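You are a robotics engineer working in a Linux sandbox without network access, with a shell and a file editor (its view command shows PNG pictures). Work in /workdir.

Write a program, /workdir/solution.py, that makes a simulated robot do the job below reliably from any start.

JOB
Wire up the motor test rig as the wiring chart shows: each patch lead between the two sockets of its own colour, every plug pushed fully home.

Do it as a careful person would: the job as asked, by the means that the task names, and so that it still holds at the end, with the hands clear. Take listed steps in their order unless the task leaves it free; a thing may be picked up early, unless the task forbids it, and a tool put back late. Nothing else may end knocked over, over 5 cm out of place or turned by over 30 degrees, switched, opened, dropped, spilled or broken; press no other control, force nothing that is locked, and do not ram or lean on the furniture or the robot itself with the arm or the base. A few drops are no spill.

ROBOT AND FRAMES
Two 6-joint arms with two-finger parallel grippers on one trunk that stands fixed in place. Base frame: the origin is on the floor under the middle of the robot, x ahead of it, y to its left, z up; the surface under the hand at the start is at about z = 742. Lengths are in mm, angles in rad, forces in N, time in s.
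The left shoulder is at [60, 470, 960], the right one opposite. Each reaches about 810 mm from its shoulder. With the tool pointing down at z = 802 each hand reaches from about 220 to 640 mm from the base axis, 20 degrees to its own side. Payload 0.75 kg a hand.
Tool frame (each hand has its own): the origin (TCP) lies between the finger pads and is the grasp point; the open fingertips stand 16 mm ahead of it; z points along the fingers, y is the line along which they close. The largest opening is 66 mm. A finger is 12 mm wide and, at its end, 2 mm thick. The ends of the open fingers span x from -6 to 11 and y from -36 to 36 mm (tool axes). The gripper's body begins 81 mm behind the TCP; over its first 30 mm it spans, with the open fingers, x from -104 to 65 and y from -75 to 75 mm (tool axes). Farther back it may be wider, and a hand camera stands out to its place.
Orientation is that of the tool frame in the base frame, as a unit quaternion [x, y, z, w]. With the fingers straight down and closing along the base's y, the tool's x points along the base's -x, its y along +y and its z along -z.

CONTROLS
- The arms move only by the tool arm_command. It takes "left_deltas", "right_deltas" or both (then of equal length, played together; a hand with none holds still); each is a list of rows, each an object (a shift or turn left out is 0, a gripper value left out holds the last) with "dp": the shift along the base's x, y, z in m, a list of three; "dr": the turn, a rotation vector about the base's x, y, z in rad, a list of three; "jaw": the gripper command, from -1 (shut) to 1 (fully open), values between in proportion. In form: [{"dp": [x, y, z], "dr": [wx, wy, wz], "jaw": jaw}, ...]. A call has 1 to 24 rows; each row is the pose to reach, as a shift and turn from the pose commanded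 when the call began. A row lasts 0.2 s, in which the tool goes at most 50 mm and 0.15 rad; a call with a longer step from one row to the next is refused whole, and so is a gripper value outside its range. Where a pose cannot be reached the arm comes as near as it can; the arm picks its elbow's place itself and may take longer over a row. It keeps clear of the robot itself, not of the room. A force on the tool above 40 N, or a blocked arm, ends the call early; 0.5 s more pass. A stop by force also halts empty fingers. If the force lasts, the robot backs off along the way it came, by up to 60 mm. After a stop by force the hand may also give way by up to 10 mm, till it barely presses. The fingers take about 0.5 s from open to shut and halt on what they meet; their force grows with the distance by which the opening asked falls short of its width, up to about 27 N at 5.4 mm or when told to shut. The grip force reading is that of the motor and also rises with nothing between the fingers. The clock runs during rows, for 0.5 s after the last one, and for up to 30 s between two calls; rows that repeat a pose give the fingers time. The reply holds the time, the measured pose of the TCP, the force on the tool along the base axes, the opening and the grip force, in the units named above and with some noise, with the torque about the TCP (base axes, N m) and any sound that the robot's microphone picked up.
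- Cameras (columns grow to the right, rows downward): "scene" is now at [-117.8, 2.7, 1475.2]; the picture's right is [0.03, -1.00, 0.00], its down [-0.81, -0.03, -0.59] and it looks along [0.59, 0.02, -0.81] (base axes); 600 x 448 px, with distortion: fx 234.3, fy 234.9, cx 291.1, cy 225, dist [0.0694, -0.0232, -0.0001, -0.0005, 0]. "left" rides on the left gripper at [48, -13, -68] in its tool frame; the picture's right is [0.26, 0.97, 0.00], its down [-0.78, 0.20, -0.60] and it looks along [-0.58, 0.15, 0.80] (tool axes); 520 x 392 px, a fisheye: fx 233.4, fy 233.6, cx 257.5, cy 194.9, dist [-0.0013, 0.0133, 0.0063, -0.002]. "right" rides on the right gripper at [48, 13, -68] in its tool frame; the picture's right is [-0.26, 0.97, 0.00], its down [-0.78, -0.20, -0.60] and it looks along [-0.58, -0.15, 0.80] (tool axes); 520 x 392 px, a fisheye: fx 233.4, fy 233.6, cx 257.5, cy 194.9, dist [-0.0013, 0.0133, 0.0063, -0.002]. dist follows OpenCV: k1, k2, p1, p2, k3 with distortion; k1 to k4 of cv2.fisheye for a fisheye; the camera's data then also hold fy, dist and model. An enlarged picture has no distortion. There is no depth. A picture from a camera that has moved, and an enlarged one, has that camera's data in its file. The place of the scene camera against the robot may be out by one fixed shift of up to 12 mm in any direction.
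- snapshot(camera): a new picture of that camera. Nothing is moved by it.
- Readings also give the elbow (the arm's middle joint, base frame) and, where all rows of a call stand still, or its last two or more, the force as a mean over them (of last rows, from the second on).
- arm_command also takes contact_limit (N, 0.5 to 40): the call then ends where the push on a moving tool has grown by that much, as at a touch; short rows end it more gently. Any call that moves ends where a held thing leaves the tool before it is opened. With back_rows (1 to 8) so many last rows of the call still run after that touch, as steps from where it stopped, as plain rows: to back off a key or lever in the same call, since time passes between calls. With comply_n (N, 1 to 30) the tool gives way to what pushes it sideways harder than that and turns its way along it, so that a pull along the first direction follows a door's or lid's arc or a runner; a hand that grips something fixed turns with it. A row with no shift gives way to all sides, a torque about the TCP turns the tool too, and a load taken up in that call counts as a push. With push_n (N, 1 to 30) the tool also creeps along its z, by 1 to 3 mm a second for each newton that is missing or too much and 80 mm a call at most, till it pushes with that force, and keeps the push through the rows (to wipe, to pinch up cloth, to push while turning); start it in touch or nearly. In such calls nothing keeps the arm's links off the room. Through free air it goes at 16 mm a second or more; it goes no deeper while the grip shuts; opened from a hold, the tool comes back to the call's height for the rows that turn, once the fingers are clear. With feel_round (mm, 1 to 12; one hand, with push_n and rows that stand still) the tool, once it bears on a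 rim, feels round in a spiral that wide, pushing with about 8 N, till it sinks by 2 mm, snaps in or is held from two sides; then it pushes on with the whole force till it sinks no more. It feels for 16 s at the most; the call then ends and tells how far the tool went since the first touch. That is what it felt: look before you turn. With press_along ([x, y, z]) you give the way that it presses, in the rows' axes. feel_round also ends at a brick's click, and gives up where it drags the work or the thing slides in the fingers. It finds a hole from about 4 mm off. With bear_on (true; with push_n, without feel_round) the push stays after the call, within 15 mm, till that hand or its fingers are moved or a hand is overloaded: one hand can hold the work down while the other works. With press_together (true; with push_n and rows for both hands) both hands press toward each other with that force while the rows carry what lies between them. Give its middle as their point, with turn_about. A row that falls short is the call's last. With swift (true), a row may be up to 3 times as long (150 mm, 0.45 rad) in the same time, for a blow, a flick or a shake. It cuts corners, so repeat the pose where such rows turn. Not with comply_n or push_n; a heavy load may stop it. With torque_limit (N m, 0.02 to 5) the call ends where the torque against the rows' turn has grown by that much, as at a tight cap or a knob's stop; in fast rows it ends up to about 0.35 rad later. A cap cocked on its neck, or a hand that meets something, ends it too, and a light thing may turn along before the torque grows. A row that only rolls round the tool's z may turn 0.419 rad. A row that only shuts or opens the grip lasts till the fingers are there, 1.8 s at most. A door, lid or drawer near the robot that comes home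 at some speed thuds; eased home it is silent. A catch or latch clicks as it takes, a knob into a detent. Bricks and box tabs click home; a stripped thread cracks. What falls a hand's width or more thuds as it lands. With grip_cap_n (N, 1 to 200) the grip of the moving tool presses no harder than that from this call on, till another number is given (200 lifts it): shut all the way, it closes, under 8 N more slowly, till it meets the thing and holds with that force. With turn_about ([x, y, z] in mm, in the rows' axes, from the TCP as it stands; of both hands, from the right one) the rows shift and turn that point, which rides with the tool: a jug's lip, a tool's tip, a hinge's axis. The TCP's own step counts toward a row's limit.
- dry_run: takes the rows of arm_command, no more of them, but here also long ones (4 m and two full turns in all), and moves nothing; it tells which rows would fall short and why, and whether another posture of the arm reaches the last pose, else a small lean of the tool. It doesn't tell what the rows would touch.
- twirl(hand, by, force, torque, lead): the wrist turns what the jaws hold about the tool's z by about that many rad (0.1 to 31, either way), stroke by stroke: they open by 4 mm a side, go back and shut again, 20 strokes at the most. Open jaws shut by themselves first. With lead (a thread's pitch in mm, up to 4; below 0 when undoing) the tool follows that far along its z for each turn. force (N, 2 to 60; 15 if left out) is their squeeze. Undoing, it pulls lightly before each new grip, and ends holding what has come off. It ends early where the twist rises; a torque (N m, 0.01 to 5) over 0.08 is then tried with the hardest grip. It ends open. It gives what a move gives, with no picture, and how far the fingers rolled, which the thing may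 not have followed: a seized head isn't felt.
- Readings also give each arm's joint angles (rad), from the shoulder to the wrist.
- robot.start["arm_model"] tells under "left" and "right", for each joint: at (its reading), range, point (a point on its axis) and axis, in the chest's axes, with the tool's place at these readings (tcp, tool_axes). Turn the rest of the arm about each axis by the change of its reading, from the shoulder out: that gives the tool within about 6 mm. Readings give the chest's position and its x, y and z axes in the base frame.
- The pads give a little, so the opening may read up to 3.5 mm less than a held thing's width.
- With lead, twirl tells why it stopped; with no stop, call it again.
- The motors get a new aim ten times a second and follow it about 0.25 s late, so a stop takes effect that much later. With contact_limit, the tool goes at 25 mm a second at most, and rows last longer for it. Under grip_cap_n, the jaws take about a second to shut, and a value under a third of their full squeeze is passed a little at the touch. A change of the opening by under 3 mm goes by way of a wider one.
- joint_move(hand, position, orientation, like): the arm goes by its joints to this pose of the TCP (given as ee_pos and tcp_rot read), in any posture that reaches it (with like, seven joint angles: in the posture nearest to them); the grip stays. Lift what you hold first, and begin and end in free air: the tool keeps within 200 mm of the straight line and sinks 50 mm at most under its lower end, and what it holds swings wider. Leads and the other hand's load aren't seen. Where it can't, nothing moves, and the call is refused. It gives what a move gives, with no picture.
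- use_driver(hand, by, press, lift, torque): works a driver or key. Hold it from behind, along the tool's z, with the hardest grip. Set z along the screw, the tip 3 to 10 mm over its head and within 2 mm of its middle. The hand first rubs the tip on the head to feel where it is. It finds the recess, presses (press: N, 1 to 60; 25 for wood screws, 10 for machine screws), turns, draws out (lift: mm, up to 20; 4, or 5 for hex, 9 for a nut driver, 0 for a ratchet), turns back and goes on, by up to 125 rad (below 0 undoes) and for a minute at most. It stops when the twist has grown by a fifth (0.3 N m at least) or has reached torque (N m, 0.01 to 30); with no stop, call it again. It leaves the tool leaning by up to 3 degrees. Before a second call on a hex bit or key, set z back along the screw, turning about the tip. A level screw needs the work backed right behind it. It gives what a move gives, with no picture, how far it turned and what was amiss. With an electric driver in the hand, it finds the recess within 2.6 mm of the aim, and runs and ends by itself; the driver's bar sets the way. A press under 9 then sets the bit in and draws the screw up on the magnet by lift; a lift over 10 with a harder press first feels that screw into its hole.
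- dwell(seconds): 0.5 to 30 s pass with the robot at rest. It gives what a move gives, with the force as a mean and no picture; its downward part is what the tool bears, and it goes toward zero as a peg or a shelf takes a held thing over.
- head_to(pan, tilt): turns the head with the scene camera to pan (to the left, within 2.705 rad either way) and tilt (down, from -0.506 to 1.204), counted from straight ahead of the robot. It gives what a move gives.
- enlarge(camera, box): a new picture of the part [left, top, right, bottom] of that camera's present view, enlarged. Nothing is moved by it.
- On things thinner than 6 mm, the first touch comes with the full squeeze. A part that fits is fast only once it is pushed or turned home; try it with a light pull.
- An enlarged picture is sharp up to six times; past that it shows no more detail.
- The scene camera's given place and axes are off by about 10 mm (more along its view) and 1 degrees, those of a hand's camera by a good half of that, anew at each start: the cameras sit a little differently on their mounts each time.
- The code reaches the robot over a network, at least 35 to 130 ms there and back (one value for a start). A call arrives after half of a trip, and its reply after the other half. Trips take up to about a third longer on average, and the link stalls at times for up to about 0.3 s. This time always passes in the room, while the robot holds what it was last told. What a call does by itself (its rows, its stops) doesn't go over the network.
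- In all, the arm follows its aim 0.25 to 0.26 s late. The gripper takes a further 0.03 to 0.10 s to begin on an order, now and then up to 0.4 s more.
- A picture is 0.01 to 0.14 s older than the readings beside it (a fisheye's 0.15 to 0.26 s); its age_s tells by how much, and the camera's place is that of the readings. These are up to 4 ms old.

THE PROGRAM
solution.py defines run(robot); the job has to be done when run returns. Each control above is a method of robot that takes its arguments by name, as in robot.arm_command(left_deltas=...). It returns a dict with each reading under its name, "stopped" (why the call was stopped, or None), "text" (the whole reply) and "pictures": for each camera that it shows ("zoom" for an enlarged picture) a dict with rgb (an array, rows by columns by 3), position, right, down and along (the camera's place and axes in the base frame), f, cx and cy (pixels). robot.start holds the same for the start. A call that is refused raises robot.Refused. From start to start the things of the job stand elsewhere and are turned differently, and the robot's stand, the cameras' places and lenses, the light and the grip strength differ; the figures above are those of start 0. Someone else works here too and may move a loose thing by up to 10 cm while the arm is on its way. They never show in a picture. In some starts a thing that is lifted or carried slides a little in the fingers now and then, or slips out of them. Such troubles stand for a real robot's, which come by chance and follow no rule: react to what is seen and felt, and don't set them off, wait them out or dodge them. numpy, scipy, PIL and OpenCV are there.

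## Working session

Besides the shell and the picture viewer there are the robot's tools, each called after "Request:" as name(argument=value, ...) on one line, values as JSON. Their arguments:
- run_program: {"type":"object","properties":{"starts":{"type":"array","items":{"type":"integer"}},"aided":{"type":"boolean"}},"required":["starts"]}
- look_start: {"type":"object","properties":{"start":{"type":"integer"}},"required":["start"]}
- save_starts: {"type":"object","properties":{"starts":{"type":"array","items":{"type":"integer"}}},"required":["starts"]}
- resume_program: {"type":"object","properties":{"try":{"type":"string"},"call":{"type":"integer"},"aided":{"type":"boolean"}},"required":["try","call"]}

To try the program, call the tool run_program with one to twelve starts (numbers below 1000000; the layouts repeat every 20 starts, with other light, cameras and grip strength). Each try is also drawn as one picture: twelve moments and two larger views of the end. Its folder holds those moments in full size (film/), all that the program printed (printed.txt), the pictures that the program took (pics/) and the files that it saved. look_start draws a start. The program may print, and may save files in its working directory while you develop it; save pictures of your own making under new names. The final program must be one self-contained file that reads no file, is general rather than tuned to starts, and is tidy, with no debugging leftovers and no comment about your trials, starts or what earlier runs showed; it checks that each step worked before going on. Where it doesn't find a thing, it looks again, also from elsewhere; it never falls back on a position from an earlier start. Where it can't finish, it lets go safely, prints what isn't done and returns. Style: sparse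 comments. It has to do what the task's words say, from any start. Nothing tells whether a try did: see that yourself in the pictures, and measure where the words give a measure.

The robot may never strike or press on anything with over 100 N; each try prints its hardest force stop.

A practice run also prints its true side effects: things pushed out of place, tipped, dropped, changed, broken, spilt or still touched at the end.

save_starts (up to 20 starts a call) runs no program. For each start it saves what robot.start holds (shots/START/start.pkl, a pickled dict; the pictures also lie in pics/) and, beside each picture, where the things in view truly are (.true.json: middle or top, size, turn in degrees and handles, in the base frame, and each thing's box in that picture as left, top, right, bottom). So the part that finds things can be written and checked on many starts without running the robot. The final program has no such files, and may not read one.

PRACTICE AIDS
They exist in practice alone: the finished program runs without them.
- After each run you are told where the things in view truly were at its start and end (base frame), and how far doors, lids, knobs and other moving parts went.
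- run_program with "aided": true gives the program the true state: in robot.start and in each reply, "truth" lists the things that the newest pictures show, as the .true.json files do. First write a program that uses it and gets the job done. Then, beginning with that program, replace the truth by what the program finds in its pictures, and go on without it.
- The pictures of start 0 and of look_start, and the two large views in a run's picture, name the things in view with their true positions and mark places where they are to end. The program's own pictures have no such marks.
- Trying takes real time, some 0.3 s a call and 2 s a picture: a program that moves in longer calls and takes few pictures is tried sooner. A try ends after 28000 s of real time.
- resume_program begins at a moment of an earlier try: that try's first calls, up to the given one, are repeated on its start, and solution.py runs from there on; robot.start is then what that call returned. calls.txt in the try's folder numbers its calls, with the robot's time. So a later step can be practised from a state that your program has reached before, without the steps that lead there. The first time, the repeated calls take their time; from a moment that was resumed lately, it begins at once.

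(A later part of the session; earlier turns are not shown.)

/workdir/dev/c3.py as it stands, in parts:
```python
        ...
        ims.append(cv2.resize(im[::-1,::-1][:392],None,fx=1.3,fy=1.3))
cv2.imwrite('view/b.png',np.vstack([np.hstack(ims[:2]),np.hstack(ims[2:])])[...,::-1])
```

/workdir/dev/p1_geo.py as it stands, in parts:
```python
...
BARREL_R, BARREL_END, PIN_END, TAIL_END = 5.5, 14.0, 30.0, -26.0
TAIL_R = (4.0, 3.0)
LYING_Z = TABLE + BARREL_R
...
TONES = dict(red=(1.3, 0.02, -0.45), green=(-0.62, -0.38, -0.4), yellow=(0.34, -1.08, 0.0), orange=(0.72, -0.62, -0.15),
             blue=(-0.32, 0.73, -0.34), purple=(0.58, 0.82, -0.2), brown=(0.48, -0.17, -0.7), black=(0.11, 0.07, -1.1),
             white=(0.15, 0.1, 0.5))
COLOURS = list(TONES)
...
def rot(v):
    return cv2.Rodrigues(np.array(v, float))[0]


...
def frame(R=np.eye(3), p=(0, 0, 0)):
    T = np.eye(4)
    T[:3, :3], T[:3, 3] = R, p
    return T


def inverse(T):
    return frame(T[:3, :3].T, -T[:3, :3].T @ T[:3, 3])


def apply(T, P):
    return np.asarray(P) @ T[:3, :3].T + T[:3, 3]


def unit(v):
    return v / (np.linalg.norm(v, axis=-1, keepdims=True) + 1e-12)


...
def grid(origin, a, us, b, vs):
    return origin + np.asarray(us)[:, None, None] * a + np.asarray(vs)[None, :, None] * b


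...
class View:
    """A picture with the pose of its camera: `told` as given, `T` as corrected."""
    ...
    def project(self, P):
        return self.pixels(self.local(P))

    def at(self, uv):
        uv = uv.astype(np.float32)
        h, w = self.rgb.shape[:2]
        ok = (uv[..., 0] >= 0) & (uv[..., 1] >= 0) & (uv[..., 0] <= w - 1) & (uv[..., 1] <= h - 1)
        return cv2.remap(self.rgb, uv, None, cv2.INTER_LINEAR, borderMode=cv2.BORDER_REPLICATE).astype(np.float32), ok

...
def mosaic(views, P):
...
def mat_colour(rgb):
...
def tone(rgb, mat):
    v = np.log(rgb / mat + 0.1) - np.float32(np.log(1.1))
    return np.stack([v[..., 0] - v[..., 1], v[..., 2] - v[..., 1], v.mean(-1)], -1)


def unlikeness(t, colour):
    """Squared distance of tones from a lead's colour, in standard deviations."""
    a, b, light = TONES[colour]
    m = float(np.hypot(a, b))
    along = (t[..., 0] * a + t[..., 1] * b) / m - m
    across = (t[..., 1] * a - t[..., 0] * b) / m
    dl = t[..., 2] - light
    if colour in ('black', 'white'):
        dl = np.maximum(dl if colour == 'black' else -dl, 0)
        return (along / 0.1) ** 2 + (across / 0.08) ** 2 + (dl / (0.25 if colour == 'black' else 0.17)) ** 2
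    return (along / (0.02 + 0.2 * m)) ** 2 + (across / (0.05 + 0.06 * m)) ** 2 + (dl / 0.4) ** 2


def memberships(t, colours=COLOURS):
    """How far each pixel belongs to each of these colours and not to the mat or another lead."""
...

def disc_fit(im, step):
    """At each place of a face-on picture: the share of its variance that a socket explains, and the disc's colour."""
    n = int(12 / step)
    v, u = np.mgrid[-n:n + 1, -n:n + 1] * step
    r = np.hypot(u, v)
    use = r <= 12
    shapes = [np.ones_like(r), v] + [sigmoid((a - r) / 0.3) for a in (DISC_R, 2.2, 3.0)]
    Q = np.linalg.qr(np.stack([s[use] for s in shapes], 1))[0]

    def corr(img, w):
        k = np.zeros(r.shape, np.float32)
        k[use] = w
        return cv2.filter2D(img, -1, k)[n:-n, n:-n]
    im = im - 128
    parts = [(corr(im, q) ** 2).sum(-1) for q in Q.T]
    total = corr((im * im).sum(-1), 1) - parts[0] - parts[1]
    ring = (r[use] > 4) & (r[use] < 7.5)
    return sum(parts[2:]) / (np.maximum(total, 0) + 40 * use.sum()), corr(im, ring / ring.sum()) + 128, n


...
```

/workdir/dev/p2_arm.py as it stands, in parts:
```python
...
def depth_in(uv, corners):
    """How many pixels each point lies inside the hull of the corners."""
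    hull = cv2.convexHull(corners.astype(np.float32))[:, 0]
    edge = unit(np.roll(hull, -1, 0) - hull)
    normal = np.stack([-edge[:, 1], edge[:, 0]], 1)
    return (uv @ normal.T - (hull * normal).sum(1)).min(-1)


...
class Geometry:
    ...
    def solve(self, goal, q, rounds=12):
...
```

```bash
cd /workdir; cat > dev/p3_plug.py <<'E'
from p2_arm import *
#--

# Points of a plug seen from above: along, across, whether they show its colour, weight.
PATTERN = np.array([(a, b, 1, 1) for a in (-11.5, -6, 0, 6, 11.5) for b in (-3.5, 0, 3.5)]
                   + [(a, b, 1, 1) for a in (-17, -23) for b in (-1.3, 1.3)] + [(-29, 0, 1, 2)]
                   + [(a, b, 0, 1.5) for a in (17.5, 22) for b in (-3, 0, 3)]
                   + [(a, b, 0, 0.5) for a in (-10, 0, 10) for b in (-8, 8)]
                   + [(a, b, 0, 0.5) for a in (-19, -25) for b in (-6.5, 6.5)], float)


def lying(x, y, yaw):
    return frame(rot(Z * yaw), (x, y, LYING_Z))


def heading(T):
    return np.arctan2(T[1, 0], T[0, 0])


class TopView:
    """The table as seen from above at the height of lying plugs, a pixel to a millimetre."""

    def __init__(self, views, low, high, mat=None):
        self.low = np.array(low, float)
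        self.P = grid(np.r_[self.low, LYING_Z], X, np.arange(high[0] - low[0]), Y, np.arange(high[1] - low[1]))
        self.rgb, self.seen = mosaic(views, self.P)
        self.tone = tone(self.rgb, mat_colour(self.rgb[self.seen]) if mat is None else mat)
        self.member = {c: m * self.seen for c, m in memberships(self.tone).items()}

    def read(self, im, xy):
        uv = (xy - self.low)[..., ::-1].astype(np.float32)
        return cv2.remap(im, uv.reshape(-1, uv.shape[-2], 2), None, cv2.INTER_LINEAR).reshape(xy.shape[:-1])

    def plugs(self, colour, allowed=True, least=0.55):
        """Plugs of a colour as (score, pose), the best first."""
        member = self.member[colour]
        core = cv2.blur(member, (7, 7)) * allowed
        spots = (core > 0.55) & (core >= cv2.dilate(core, np.ones((5, 5))) - 0.12)
        spots[::2, ::2] = spots[1::2, 1::2] = False
        places = self.P[spots][np.argsort(-core[spots])[:400], :2]
        if not len(places):
            return []
        yaws = np.arange(0, 2 * np.pi, np.pi / 24)
        offsets = np.stack([PATTERN[:, :2] @ rot(Z * a)[:2, :2].T for a in yaws])
        sign = PATTERN[:, 3] * (2 * PATTERN[:, 2] - 1)
        score = self.read(member, places[:, None, None] + offsets) @ sign / sign[sign > 0].sum()
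        found = []
        while score.max() > least and len(found) < 5:
            i, j = np.unravel_index(np.argmax(score), score.shape)
            pose = lying(*places[i], yaws[j])
            found.append((score[i, j], pose))
            d = np.abs((places - places[i]) @ pose[:2, :2])
            score[(d[:, 0] < 24) & (d[:, 1] < 8)] = 0
        return found


RIMS = [(BARREL_END, BARREL_R), (-BARREL_END, BARREL_R), (-BARREL_END, TAIL_R[0]), (TAIL_END, TAIL_R[1]),
        (TAIL_END, 1.8), (TAIL_END - 8, 1.8), (PIN_END, 2), (BARREL_END, 2)]


def outline(view, pose):
    """Points of a plug's coloured silhouette in its own frame, with their outward normals in the picture."""
    eye = apply(inverse(pose), view.T[:3, 3])
    angle = np.arctan2(eye[2], eye[1])
    round_ = angle + np.arange(0, 2 * np.pi, np.pi / 16)

    def points(s, r, a):
        return np.stack(np.broadcast_arrays(s, r * np.cos(a), r * np.sin(a)), -1)

    def shown(P):
        return view.project(apply(pose, P))
    rims = [points(s, r, round_) for s, r in RIMS]
    hulls = [shown(np.r_[rims[i], rims[i + 1]]) for i in (0, 2, 4, 6)]
    P, along, part = [], [], []
    for i, count in ((0, 8), (2, 5)):
        s, r = np.linspace(RIMS[i], RIMS[i + 1], count + 2)[1:-1].T
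        for side in (1, -1):
            P.append(points(s, r, angle + side * np.arccos(r / np.hypot(*eye[1:]))))
            along.append(np.tile(X, (count, 1)))
            part += [i // 2] * count
    for i in (0, 1, 3):
        P.append(rims[i])
        along.append(np.cross(X, unit(rims[i] * [0, 1, 1])))
        part += [i // 2] * len(round_)
    P, along, part = np.concatenate(P), np.concatenate(along), np.array(part)
    uv = shown(P)
    normal = unit(shown(P + 0.1 * along) - uv)[:, ::-1] * [1, -1]
    normal *= np.sign(((uv - np.array([h.mean(0) for h in hulls])[part]) * normal).sum(1))[:, None]
    scale = view.f[0] / np.linalg.norm(eye)
    depth = np.array([depth_in(uv + normal * 0.35 * scale, h) for h in hulls])
    keep = (depth.max(0) < 0) & (depth[part, np.arange(len(P))] < -0.25 * scale)
    return P[keep], normal[keep], scale


def fit_plug(view, colour, pose, spread, mat, fingers=(), reaches=(3.5, 2, 1.2, 0.8)):
    """Fits a plug's silhouette. `spread` is the doubt of its pose in its own axes: three shifts, pitch and yaw.
    Returns the pose and the share of the visible outline that lies on an edge of its colour."""
    def moved(y):
        x = y * spread
        return pose @ frame(rot([0, x[3], x[4]]), x[:3])
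    y, share = np.zeros(5), 0
    for reach in reaches:
        P, normal, scale = outline(view, moved(y))
        uv = view.project(apply(moved(y), P))
        clear = np.ones(len(P), bool)
        for corners, behind in fingers:
            if not behind or colour == 'black':
                clear &= depth_in(uv, view.project(corners)) < -0.6 * scale
        P, normal, uv = P[clear], normal[clear], uv[clear]
        if len(P) < 10:
            return pose, 0
        step = max(0.1 * scale, 0.5)
        w, n = max(int(0.4 * scale / step), 2), int(reach * scale / step) + 2
        t = np.arange(-n - w, n + w + 1) * step
        rgb, ok = view.at(uv[:, None] + t[:, None] * normal[:, None])
        tones = tone(rgb, mat)
        member = memberships(tones, [colour])[colour]
        value = np.dstack([rgb / mat, member])
        sums = np.cumsum(np.pad(value, ((0, 0), (1, 0), (0, 0))), 1) / w
        inner, outer = sums[:, w:-w - 1] - sums[:, :-2 * w - 1], sums[:, 2 * w + 1:] - sums[:, w + 1:-w]
        contrast = np.linalg.norm((inner - outer)[..., :3], axis=-1)
        edge = np.sqrt(contrast) * np.maximum(inner - outer, 0)[..., 3] * np.exp(-0.3 * (t[w:-w] / t[-w]) ** 2) * ok[:, w:-w]
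        best = np.clip(edge.argmax(1), 1, 2 * n - 1)
        rows = np.arange(len(P))
        near = np.clip(best[:, None] + np.arange(-w // 2, w // 2 + 2), 0, 2 * n)
        weight = contrast[rows[:, None], near] ** 6 + 1e-12
        target = uv + normal * ((t[w:-w][near] * weight).sum(1) / weight.sum(1))[:, None]
        good = edge[rows, best] > 0.12
        if good.sum() < 8:
            return pose, 0
        noise = max(0.12 * scale, 0.4)

        def misfit(y):
            return ((view.project(apply(moved(y), P)) - target) * normal).sum(1)[good] / noise
        trust = np.ones(good.sum())
        for _ in range(5):
            e = misfit(y)
            J = np.stack([(misfit(y + 1e-3 * d) - e) / 1e-3 for d in np.eye(5)], 1)
            y = y - np.linalg.solve(0.25 * (J.T * trust) @ J + np.eye(5), 0.25 * (J.T * trust) @ e + y)
            trust = 1 / (1 + (misfit(y) / (1 + reach)) ** 2)
        share = (np.abs(misfit(y)) < 3).sum() / len(P)
    return moved(y), share
E
cat > dev/c5.py <<'E'
import sys,pickle,glob,time; sys.path.insert(0,'dev')
from p3_plug import *
np.set_printoptions(precision=1, suppress=True, linewidth=220)
D=pickle.load(open('dev/scenes.pkl','rb'))
for s,(S,T,pics,truth) in sorted(D.items()):
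    V=[View(p) for p in pics]
    for v in V: v.T=T
    t0=time.time(); top=TopView(V,(230,-560),(620,540)); o=[]; found={}
    ok=~((top.P[...,0]>S[0,0]-8)&(top.P[...,1]<S[0,1]+35)&(top.P[...,1]>S[-1,1]-35))
    t1=time.time()
    for c in COLOURS:
        f=top.plugs(c,ok,0.4); found[c]=[]
        txt=[]
        for sc,pose in f:
            v=min(V,key=lambda v:np.abs(v.project(pose[:3,3])-np.array(v.rgb.shape[1::-1])/2).max())
            p2,sh=fit_plug(v,c,pose,np.array([3,2,0.3,0.02,0.15]),mat_colour(v.rgb)); found[c].append(p2)
            txt.append('%d/%d'%(sc*100,sh*100))
        o.append(c[:3]+':'+' '.join(txt))
    A=[];B=[];dy=[]
    for th in (truth['things'] if isinstance(truth,dict) else truth):
        if th['name'].endswith('plug'):
            c=th['name'].split()[0]; 
            if not found[c]: continue
            p=min(found[c],key=lambda p:np.linalg.norm(p[:2,3]-th['centre'][:2]+(S[0,:2]*0)))
            A.append([p[:2,3]+p[:2,0]*2 for p in found[c][:2]]); B.append((th['centre'][:2],th['yaw']+90,found[c][:2]))
    off=np.median([np.mean(a,0)-b[0] for a,b in zip(A,B)],0); off=np.mean([np.mean(a,0)-b[0] for a,b in zip(A,B)],0)
    E=[]
    for c,yaw,ps in B:
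        p=min(ps,key=lambda p:np.linalg.norm(p[:2,3]-off-c)); E.append(np.r_[p[:2,3]+p[:2,0]*2-off-c,(np.degrees(heading(p))-yaw+180)%360-180])
    print(s,' | '.join(o),'off',off,'maxerr',np.abs(E).max(0),'%.1f %.1f'%(t1-t0,time.time()-t1))
E
python3 dev/c5.py
```

```text
0 red:98/100 97/100 60/41 53/36 53/43 | gre:98/100 97/96 59/39 57/39 51/24 | yel:94/100 92/100 55/36 54/43 51/28 | ora:95/96 94/100 53/40 53/43 50/33 | blu:96/96 95/94 67/41 63/38 61/36 | pur:98/96 98/100 60/33 57/37 51/33 | bro:94/98 93/94 74/31 68/37 59/37 | bla:76/40 76/27 74/87 73/15 70/0 | whi:98/89 98/91 82/15 76/29 76/15 off [-8.1 21.5] maxerr [ 32.8 156.6  74.8] 0.1 0.6
1 red:98/100 97/100 59/41 56/36 | gre:93/84 92/88 61/29 59/38 52/26 | yel:94/100 93/100 89/41 88/46 83/41 | ora:84/100 83/38 83/46 82/100 81/34 | blu:98/96 97/100 84/43 62/37 57/38 | pur:98/98 98/98 57/35 56/33 53/26 | bro:90/98 90/96 77/39 67/35 65/31 | bla:88/100 87/100 72/15 68/13 66/16 | whi:98/82 98/84 77/13 73/13 73/15 off [-29.5 -13.3] maxerr [1.  0.4 0.6] 0.1 0.6
2 red:98/100 98/98 62/41 58/43 54/21 | gre:98/89 96/93 69/42 66/42 49/22 | yel:96/100 96/100 64/41 59/27 48/32 | ora:94/100 94/100 53/43 53/45 | blu:96/96 96/98 61/37 57/38 51/15 | pur:98/96 97/91 67/38 63/35 52/18 | bro:93/98 92/96 77/43 75/35 60/39 | bla:87/48 82/46 74/35 71/35 64/32 | whi:98/93 98/93 75/18 71/26 70/41 off [14.  -5.5] maxerr [3.7 3.  5.6] 0.1 0.6
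3 red:97/100 97/100 59/41 58/43 50/21 | gre:98/87 98/93 61/33 60/36 50/27 | yel:96/100 96/100 58/40 58/38 49/23 | ora:94/100 93/100 83/46 82/44 76/16 | blu:97/96 97/94 79/60 60/37 59/41 | pur:98/98 98/96 62/39 61/41 56/23 | bro:89/91 88/93 72/18 71/31 70/30 | bla:93/98 91/98 76/0 76/13 72/11 | whi:98/89 98/93 81/16 81/21 70/26 off [  6.1 -14.7] maxerr [0.5 0.9 0.6] 0.1 0.6
4 red:98/100 98/100 62/45 58/45 | gre:98/84 97/89 65/46 64/46 51/36 | yel:96/100 96/100 63/43 58/43 49/28 | ora:95/100 94/100 64/40 60/39 42/38 | blu:96/91 95/93 63/43 63/45 45/21 | pur:98/100 97/98 68/44 62/43 52/23 | bro:93/100 92/100 80/26 67/44 66/39 | bla:78/91 77/31 75/16 74/18 72/87 | whi:98/100 98/100 73/24 71/60 67/41 off [13.3  3.1] maxerr [13.2 23.1  1.4] 0.1 0.5
5 red:98/98 98/100 60/46 59/45 52/31 | gre:97/90 96/93 70/36 61/37 57/20 | yel:96/100 96/100 66/41 63/43 50/18 | ora:94/100 93/100 60/45 52/31 | blu:97/94 97/94 64/38 59/39 52/21 | pur:98/98 97/100 62/43 61/41 51/25 | bro:91/93 91/93 61/40 60/41 58/0 | bla:87/76 85/76 67/23 67/26 64/22 | whi:98/98 98/94 84/23 80/43 62/20 off [11.   2.7] maxerr [0.4 1.1 1.4] 0.1 0.6
6 red:97/96 97/96 56/37 50/29 | gre:97/90 95/91 70/35 69/41 47/31 | yel:97/96 96/93 58/43 56/41 49/26 | ora:97/93 95/89 84/46 81/39 75/23 | blu:97/96 97/96 64/37 61/43 50/22 | pur:98/96 98/98 65/43 60/46 49/26 | bro:94/100 88/70 83/30 68/43 52/36 | bla:97/100 96/100 76/0 74/27 72/13 | whi:98/98 98/91 78/40 75/23 74/11 off [-28.1  11.6] maxerr [0.8 0.8 0.8] 0.1 0.6
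7 red:98/100 98/100 59/41 55/43 45/30 | gre:98/91 97/88 63/30 62/31 54/26 | yel:96/100 96/100 65/41 54/37 52/23 | ora:93/100 93/100 53/40 52/41 | blu:97/93 96/91 67/40 62/40 55/26 | pur:97/95 96/98 67/40 66/36 52/23 | bro:92/96 92/100 78/28 66/40 62/36 | bla:95/98 94/98 88/40 58/31 56/44 | whi:98/96 98/94 96/41 94/53 84/34 off [-11.   16.6] maxerr [0.4 0.5 0.5] 0.1 0.5
8 red:97/98 97/96 63/43 57/43 | gre:97/93 97/91 70/43 63/41 53/35 | yel:97/100 95/100 89/50 85/46 80/41 | ora:96/100 92/100 83/48 80/32 77/41 | blu:96/100 96/98 84/65 63/43 58/44 | pur:98/100 98/98 66/41 58/39 48/25 | bro:85/94 84/94 81/26 74/13 73/18 | bla:95/93 95/89 81/46 74/0 72/15 | whi:98/91 98/91 80/15 74/25 69/36 off [1.7 8.4] maxerr [2.4 0.6 1.1] 0.1 0.6
9 red:95/84 94/100 63/31 62/36 | gre:98/94 98/94 55/36 55/25 54/37 | yel:90/44 87/50 77/38 72/98 71/39 | ora:83/48 81/32 80/51 76/21 74/28 | blu:98/100 96/100 82/63 60/41 60/37 | pur:98/100 97/96 68/39 66/39 52/24 | bro:83/93 83/93 79/25 74/56 60/18 | bla:75/0 74/13 73/13 69/20 69/100 | whi:94/91 93/91 76/41 64/41 58/43 off [  5.6 191. ] maxerr [ 91.6 487.9 172.3] 0.1 0.6
10 red:98/100 97/100 64/41 58/44 49/23 | gre:93/93 92/90 70/38 70/36 41/18 | yel:98/100 97/100 66/43 61/41 49/17 | ora:96/100 94/100 59/41 59/39 | blu:97/96 96/96 65/43 61/39 55/37 | pur:98/100 98/100 63/41 60/39 50/25 | bro:92/93 91/93 77/28 63/45 62/40 | bla:97/75 95/91 66/42 63/33 | whi:98/100 98/96 87/38 72/25 58/45 off [ 31.9 -16.1] maxerr [1.8 1.  1. ] 0.1 0.6
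12 red:98/100 98/100 60/44 59/46 46/26 | gre:97/96 96/98 68/36 65/36 57/28 | yel:96/100 96/100 59/40 57/45 53/38 | ora:96/100 94/100 54/32 54/25 46/20 | blu:98/94 96/100 65/39 61/37 55/23 | pur:98/100 98/98 63/40 62/43 49/25 | bro:81/93 80/90 67/37 64/26 64/13 | bla:80/80 80/71 69/38 68/36 63/41 | whi:98/93 98/89 86/16 80/36 68/15 off [ 4.2 20.3] maxerr [0.9 0.6 0.6] 0.1 0.6
15 red:96/93 96/100 65/40 57/39 48/35 | gre:97/98 96/93 62/40 61/40 54/30 | yel:91/100 90/100 55/41 55/33 | ora:90/100 87/100 82/34 81/48 76/23 | blu:96/96 96/98 84/67 64/39 62/36 | pur:98/98 97/96 61/36 58/41 52/23 | bro:94/98 91/96 83/26 75/39 68/43 | bla:78/0 76/18 74/13 73/13 71/44 | whi:97/93 97/89 79/15 75/18 68/28 off [ 4.1 22.1] maxerr [ 31.2 145.4 161.9] 0.1 0.6
16 red:98/100 97/100 59/36 55/41 | gre:98/93 97/89 67/42 63/42 49/32 | yel:92/100 89/100 59/40 53/45 | ora:95/100 94/100 65/43 63/41 40/23 | blu:97/94 96/96 60/37 56/43 50/25 | pur:98/96 98/96 67/40 65/35 45/23 | bro:80/91 80/90 78/28 76/0 73/0 | bla:87/78 85/83 69/32 59/30 55/20 | whi:98/94 97/98 83/11 71/32 70/13 off [  9.7 -16.5] maxerr [0.5 1.5 1.4] 0.1 0.6
17 red:98/100 97/100 55/43 54/43 | gre:97/91 96/87 62/32 59/32 53/18 | yel:97/100 97/100 62/44 62/43 47/24 | ora:94/94 93/100 84/50 80/37 77/32 | blu:98/98 97/100 79/70 67/42 66/42 | pur:97/98 97/94 67/43 65/41 56/35 | bro:88/96 85/95 68/12 62/40 61/41 | bla:76/0 76/15 73/13 73/0 71/16 | whi:98/84 98/82 78/41 64/31 51/41 off [17.3 32. ] maxerr [ 48.3 154.  148. ] 0.1 0.6
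18 red:98/100 98/100 63/41 56/22 41/25 | gre:97/93 97/93 64/35 61/36 61/21 | yel:94/100 93/100 58/45 56/41 44/30 | ora:94/100 93/100 84/18 80/39 74/42 | blu:97/98 96/98 63/41 59/44 53/35 | pur:98/100 98/100 65/41 58/43 51/29 | bro:92/96 91/94 78/23 67/43 59/44 | bla:80/46 75/0 75/68 75/25 72/0 | whi:98/96 98/93 64/58 63/39 55/43 off [27.  16.2] maxerr [ 32.  195.8 159. ] 0.1 0.6
```

```bash
cd /workdir; cat > dev/c6.py <<'E'
import sys,pickle,glob,time; sys.path.insert(0,'dev')
from p3_plug import *
np.set_printoptions(precision=2, suppress=True, linewidth=220)
D=pickle.load(open('dev/scenes.pkl','rb')); ims=[]
for s,(S,T,pics,truth) in sorted(D.items()):
    V=[View(p) for p in pics]
    for v in V: v.T=T
    top=TopView(V,(230,-560),(620,540)); th=truth['things'] if isinstance(truth,dict) else truth
    # similarity truth->seen from red/green/white
    A=[];B=[]
    for c in('red','green','white'):
        f=sorted([p[:2,3]+2*p[:2,0] for _,p in top.plugs(c)[:2]],key=lambda p:p[1]); g=sorted([t['centre'][:2] for t in th if t['name']==c+' plug'],key=lambda p:p[1])
        if len(f)==len(g): A+=f;B+=g
    off=np.median(np.array(A)-B,0); o=[]
    for c in('black','yellow','white'):
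      for t in th:
        if t['name']==c+' plug':
            p=lying(*(t['centre'][:2]+off),np.radians(t['yaw']+90)); xy=apply(p,np.array([[a-2,b,0] for a in range(-9,10,2) for b in(-3,-1.5,0,1.5,3)]))[:,:2]
            tt=np.stack([top.read(top.tone[...,k].copy(),xy[None])[0] for k in range(3)],1)
            o.append('%s %s±%s'%(c[0],np.median(tt,0),tt.std(0)[[0,2]]))
            if c=='black' and s in(0,9,15,17,18,12) and len(o)==1:
                i,j=(p[:2,3]-top.low).astype(int); ims.append(np.hstack([top.rgb[i-60:i+60,j-70:j+50][::-1,::-1],np.repeat(top.member['black'][i-60:i+60,j-70:j+50,None],3,2)[::-1,::-1]*255]))
            break
    print(s,mat_colour(top.rgb[top.seen]),*o)
    if s==9: big=top.rgb[::-1,::-1]
ims=[cv2.resize(cv2.resize(i,(240,120)),None,fx=1.53,fy=1.53) for i in ims]
im=np.vstack([np.hstack(ims[:3])[:,:1100],np.hstack(ims[3:6])[:,:1100],big])
cv2.imwrite('view/b.png',im[...,::-1].astype(np.uint8))
E
python3 dev/c6.py
```

```text
0 [155. 192. 173.] b [ 0.15  0.12 -0.74]±[0.01 0.24] y [ 0.24 -0.7   0.07]±[0.02 0.07] w [0.2  0.1  0.36]±[0. 0.]
1 [151. 185. 161.] b [ 0.13  0.11 -0.88]±[0.04 0.21] y [ 0.27 -0.84  0.02]±[0.03 0.08] w [0.19 0.13 0.4 ]±[0. 0.]
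2 [132. 160. 129.] b [ 0.15  0.11 -0.67]±[0.04 0.34] y [ 0.28 -0.85  0.08]±[0.02 0.08] w [0.17 0.17 0.51]±[0.01 0.01]
3 [135. 163. 139.] b [ 0.15  0.11 -0.9 ]±[0.02 0.18] y [ 0.29 -0.89  0.07]±[0.01 0.08] w [0.19 0.13 0.49]±[0.   0.01]
4 [131. 165. 139.] b [ 0.16  0.12 -0.69]±[0.02 0.23] y [ 0.33 -1.01  0.05]±[0.01 0.08] w [0.22 0.14 0.52]±[0.   0.01]
5 [135. 163. 135.] b [ 0.17  0.12 -0.57]±[0.01 0.27] y [ 0.31 -1.02  0.03]±[0.02 0.08] w [0.18 0.13 0.51]±[0.01 0.02]
6 [126. 159. 134.] b [ 0.15  0.11 -0.89]±[0.02 0.15] y [ 0.33 -1.01  0.06]±[0.02 0.11] w [0.21 0.14 0.55]±[0.01 0.01]
7 [122. 149. 129.] b [ 0.16  0.11 -0.86]±[0.02 0.19] y [ 0.33 -1.01  0.06]±[0.01 0.09] w [0.19 0.11 0.56]±[0.   0.03]
8 [137. 172. 151.] b [ 0.14  0.11 -0.86]±[0.03 0.17] y [ 0.3  -0.91  0.02]±[0.01 0.08] w [0.2  0.13 0.45]±[0.   0.01]
9 [184. 206. 164.] b [ 0.16  0.11 -0.77]±[0.01 0.22] y [ 0.11 -0.66  0.01]±[0.01 0.06] w [0.1  0.21 0.3 ]±[0. 0.]
10 [113. 140. 116.] b [ 0.16  0.11 -0.92]±[0.03 0.18] y [ 0.35 -1.06  0.04]±[0.01 0.06] w [0.21 0.12 0.59]±[0.   0.05]
12 [133. 156. 134.] b [ 0.17  0.13 -0.68]±[0.01 0.22] y [ 0.31 -0.98  0.05]±[0.01 0.07] w [0.2 0.1 0.5]±[0.   0.01]
15 [166. 187. 158.] b [ 0.16  0.11 -0.83]±[0.02 0.29] y [ 0.16 -0.65  0.07]±[0.04 0.08] w [0.11 0.16 0.37]±[0. 0.]
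16 [152. 183. 160.] b [ 0.16  0.12 -0.5 ]±[0.02 0.27] y [ 0.24 -0.68  0.09]±[0.03 0.07] w [0.17 0.13 0.41]±[0. 0.]
17 [139. 164. 135.] b [ 0.17  0.12 -0.47]±[0.02 0.26] y [ 0.32 -1.1  -0.04]±[0.02 0.08] w [0.16 0.14 0.51]±[0.01 0.01]
18 [152. 185. 161.] b [ 0.15  0.12 -0.75]±[0.02 0.24] y [ 0.23 -0.75  0.07]±[0.04 0.08] w [0.18 0.13 0.4 ]±[0. 0.]
```

View /workdir/view/b.png

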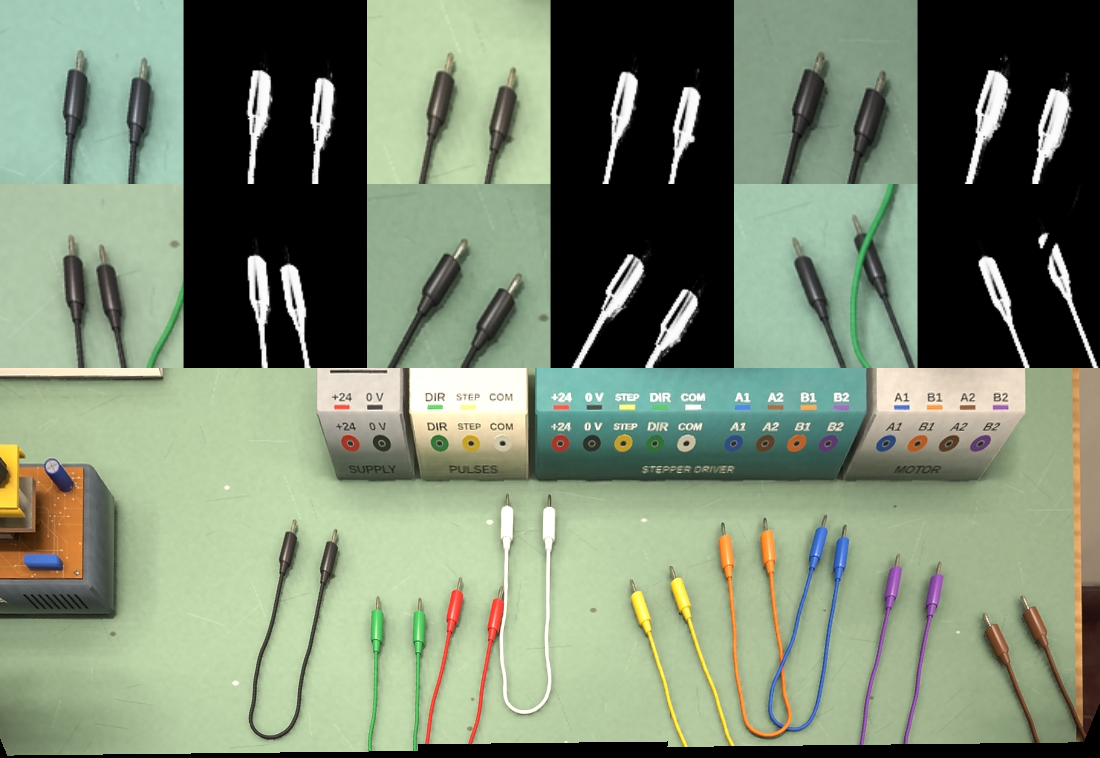

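```bash
cd /workdir; python3 - <<'E'
s=open('dev/p1_geo.py').read()
a=s.index('def unlikeness'); b=s.index('def disc_fit')
s=s[:a]+'''def unlikeness(t, centre, colour):
    """Squared distance of tones from a shade of a lead's colour, in standard deviations."""
    a, b, light = map(float, centre)
    m = float(np.hypot(a, b))
    along = (t[..., 0] * a + t[..., 1] * b) / m - m
    across = (t[..., 1] * a - t[..., 0] * b) / m
    dl = t[..., 2] - light
    if colour in ('black', 'white'):
        dl = np.maximum(dl if colour == 'black' else -dl, 0)
        return (along / 0.07) ** 2 + (across / 0.06) ** 2 + (dl / (0.3 if colour == 'black' else 0.15)) ** 2
    return (along / (0.02 + 0.2 * m)) ** 2 + (across / (0.05 + 0.06 * m)) ** 2 + (dl / 0.4) ** 2


def memberships(rgb, mat, colours=COLOURS):
    """How far each pixel belongs to each of these colours and not to the mat or another lead."""
    t, like = tone(rgb, mat), {}
    for c, (a, b, light) in TONES.items():
        lit = 1.1 * np.exp(light + np.array([a, 0, b]) - (a + b) / 3) + 0.02
        shades = [TONES[c], tone(np.minimum(lit * mat, 255), mat)][:1 if c == 'black' else 2]
        like[c] = np.exp(-0.5 * np.minimum(np.min([unlikeness(t, s, c) for s in shades], 0), 60))
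    dl = np.maximum(np.maximum(-0.7 - t[..., 2], t[..., 2] - 0.2), 0)
    bare = np.exp(-0.5 * np.minimum((t[..., 0] ** 2 + t[..., 1] ** 2) / 0.045 ** 2 + (dl / 0.15) ** 2, 60))
    total = sum(like.values()) + 2 * bare + 0.01
    return {c: like[c] / total for c in colours}


'''+s[b:]
s=s.replace("black=(0.11, 0.07, -1.1)","black=(0.14, 0.1, -0.8)").replace("white=(0.15, 0.1, 0.5)","white=(0.17, 0.11, 0.4)")
open('dev/p1_geo.py','w').write(s)
s=open('dev/p3_plug.py').read()
s=s.replace('''        self.tone = tone(self.rgb, mat_colour(self.rgb[self.seen]) if mat is None else mat)
        self.member = {c: m * self.seen for c, m in memberships(self.tone).items()}
''','''        self.mat = mat_colour(self.rgb[self.seen]) if mat is None else mat
        self.member = {c: m * self.seen for c, m in memberships(self.rgb, self.mat).items()}
''')
s=s.replace('''        member = self.member[colour]
        core = cv2.blur(member, (7, 7)) * allowed
''','''        member = cv2.morphologyEx(self.member[colour], cv2.MORPH_CLOSE, np.ones((3, 3)))
        bulk = cv2.dilate((cv2.blur(member, (35, 35)) > 0.75).astype(np.uint8), np.ones((41, 41)))
        core = cv2.blur(member, (7, 7)) * allowed * (bulk == 0)
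''')
s=s.replace('''        tones = tone(rgb, mat)
        member = memberships(tones, [colour])[colour]
''','''        member = memberships(rgb, mat, [colour])[colour]
''')
open('dev/p3_plug.py','w').write(s)
s=open('dev/c5.py').read()
s=s.replace("found[c].append(p2)\n","found[c]+=[p2] if sh>0.62 else []\n").replace("txt.append('%d/%d'%(sc*100,sh*100))","txt+=['%d/%d'%(sc*100,sh*100)] if (sh>0.5)!=(len(txt)<2) or 0.5<sh<0.85 else ['']").replace("mat_colour(v.rgb)","top.mat")
open('dev/c5.py','w').write(s)
E
python3 dev/c5.py | sed 's/  */ /g'
```

```text
0 red: | gre: | yel: | ora: | blu: | pur: | bro: | bla: | whi: off [ -1.1 -15.4] maxerr [0.6 0.6 0.6] 0.1 0.6
1 red: | gre: 91/82 | yel: | ora: 69/51 | blu: 84/51 | pur: | bro: | bla: | whi:98/84 98/84 off [-29.5 -13.3] maxerr [1. 0.4 0.5] 0.1 0.6
2 red: | gre: | yel: | ora: | blu: | pur: | bro: | bla: | whi: off [15. -5.] maxerr [0.6 1.1 1.8] 0.1 0.6
3 red: | gre: | yel: | ora: | blu: 79/63 | pur: | bro: | bla: | whi: off [ 6.1 -14.7] maxerr [0.5 0.9 0.6] 0.1 0.6
4 red: | gre: 98/84 | yel: | ora: | blu: | pur: | bro: | bla: | whi: 76/61 off [ 18.7 -15. ] maxerr [0.9 0.8 1.9] 0.1 0.6
5 red: | gre: | yel: | ora: | blu: | pur: | bro: | bla: | whi: off [11.1 2.7] maxerr [0.4 1. 1.3] 0.1 0.6
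6 red: | gre: | yel: | ora: | blu: | pur: | bro: 87/68 | bla: | whi: off [-28.1 11.6] maxerr [0.7 0.8 0.7] 0.1 0.6
7 red: | gre: | yel: | ora: | blu: | pur: | bro: | bla: | whi: off [-11. 16.6] maxerr [0.4 0.5 0.5] 0.1 0.6
8 red: | gre: | yel: | ora: | blu: 84/61 | pur: | bro: 72/53 | bla: | whi: off [1.7 8.4] maxerr [2.4 0.5 1.1] 0.1 0.6
9 red:98/84 | gre: | yel: | ora: | blu: 82/63 | pur: | bro: 78/58 | bla: | whi: 83/56 off [-7.9 10.2] maxerr [0.5 0.7 0.7] 0.1 0.7
10 red: | gre: | yel: | ora: | blu: | pur: | bro: | bla: | whi: off [ 32. -16.1] maxerr [1.9 1. 0.8] 0.1 0.6
12 red: | gre: | yel: | ora: | blu: | pur: | bro: | bla: | whi: off [ 4.2 20.4] maxerr [0.7 0.6 0.7] 0.1 0.6
15 red: | gre: | yel: | ora: | blu: 85/68 | pur: | bro: | bla: | whi: off [ 4.7 -20.4] maxerr [0.7 0.7 1.1] 0.1 0.6
16 red: | gre: | yel: | ora: | blu: | pur: | bro: | bla: | whi: off [ 9.8 -16.5] maxerr [0.6 1.5 1.6] 0.1 0.6
17 red: | gre: | yel: | ora: 63/51 | blu: 79/67 | pur: | bro: | bla:98/28 | whi:98/82 98/82 off [28.8 -6.9] maxerr [20. 31.6 1. ] 0.1 0.7
18 red: | gre: | yel: | ora: | blu: | pur: | bro: | bla: 71/18 67/77 | whi: 66/56 off [ 21.6 -28.6] maxerr [0.6 1.3 0.9] 0.1 0.6
```

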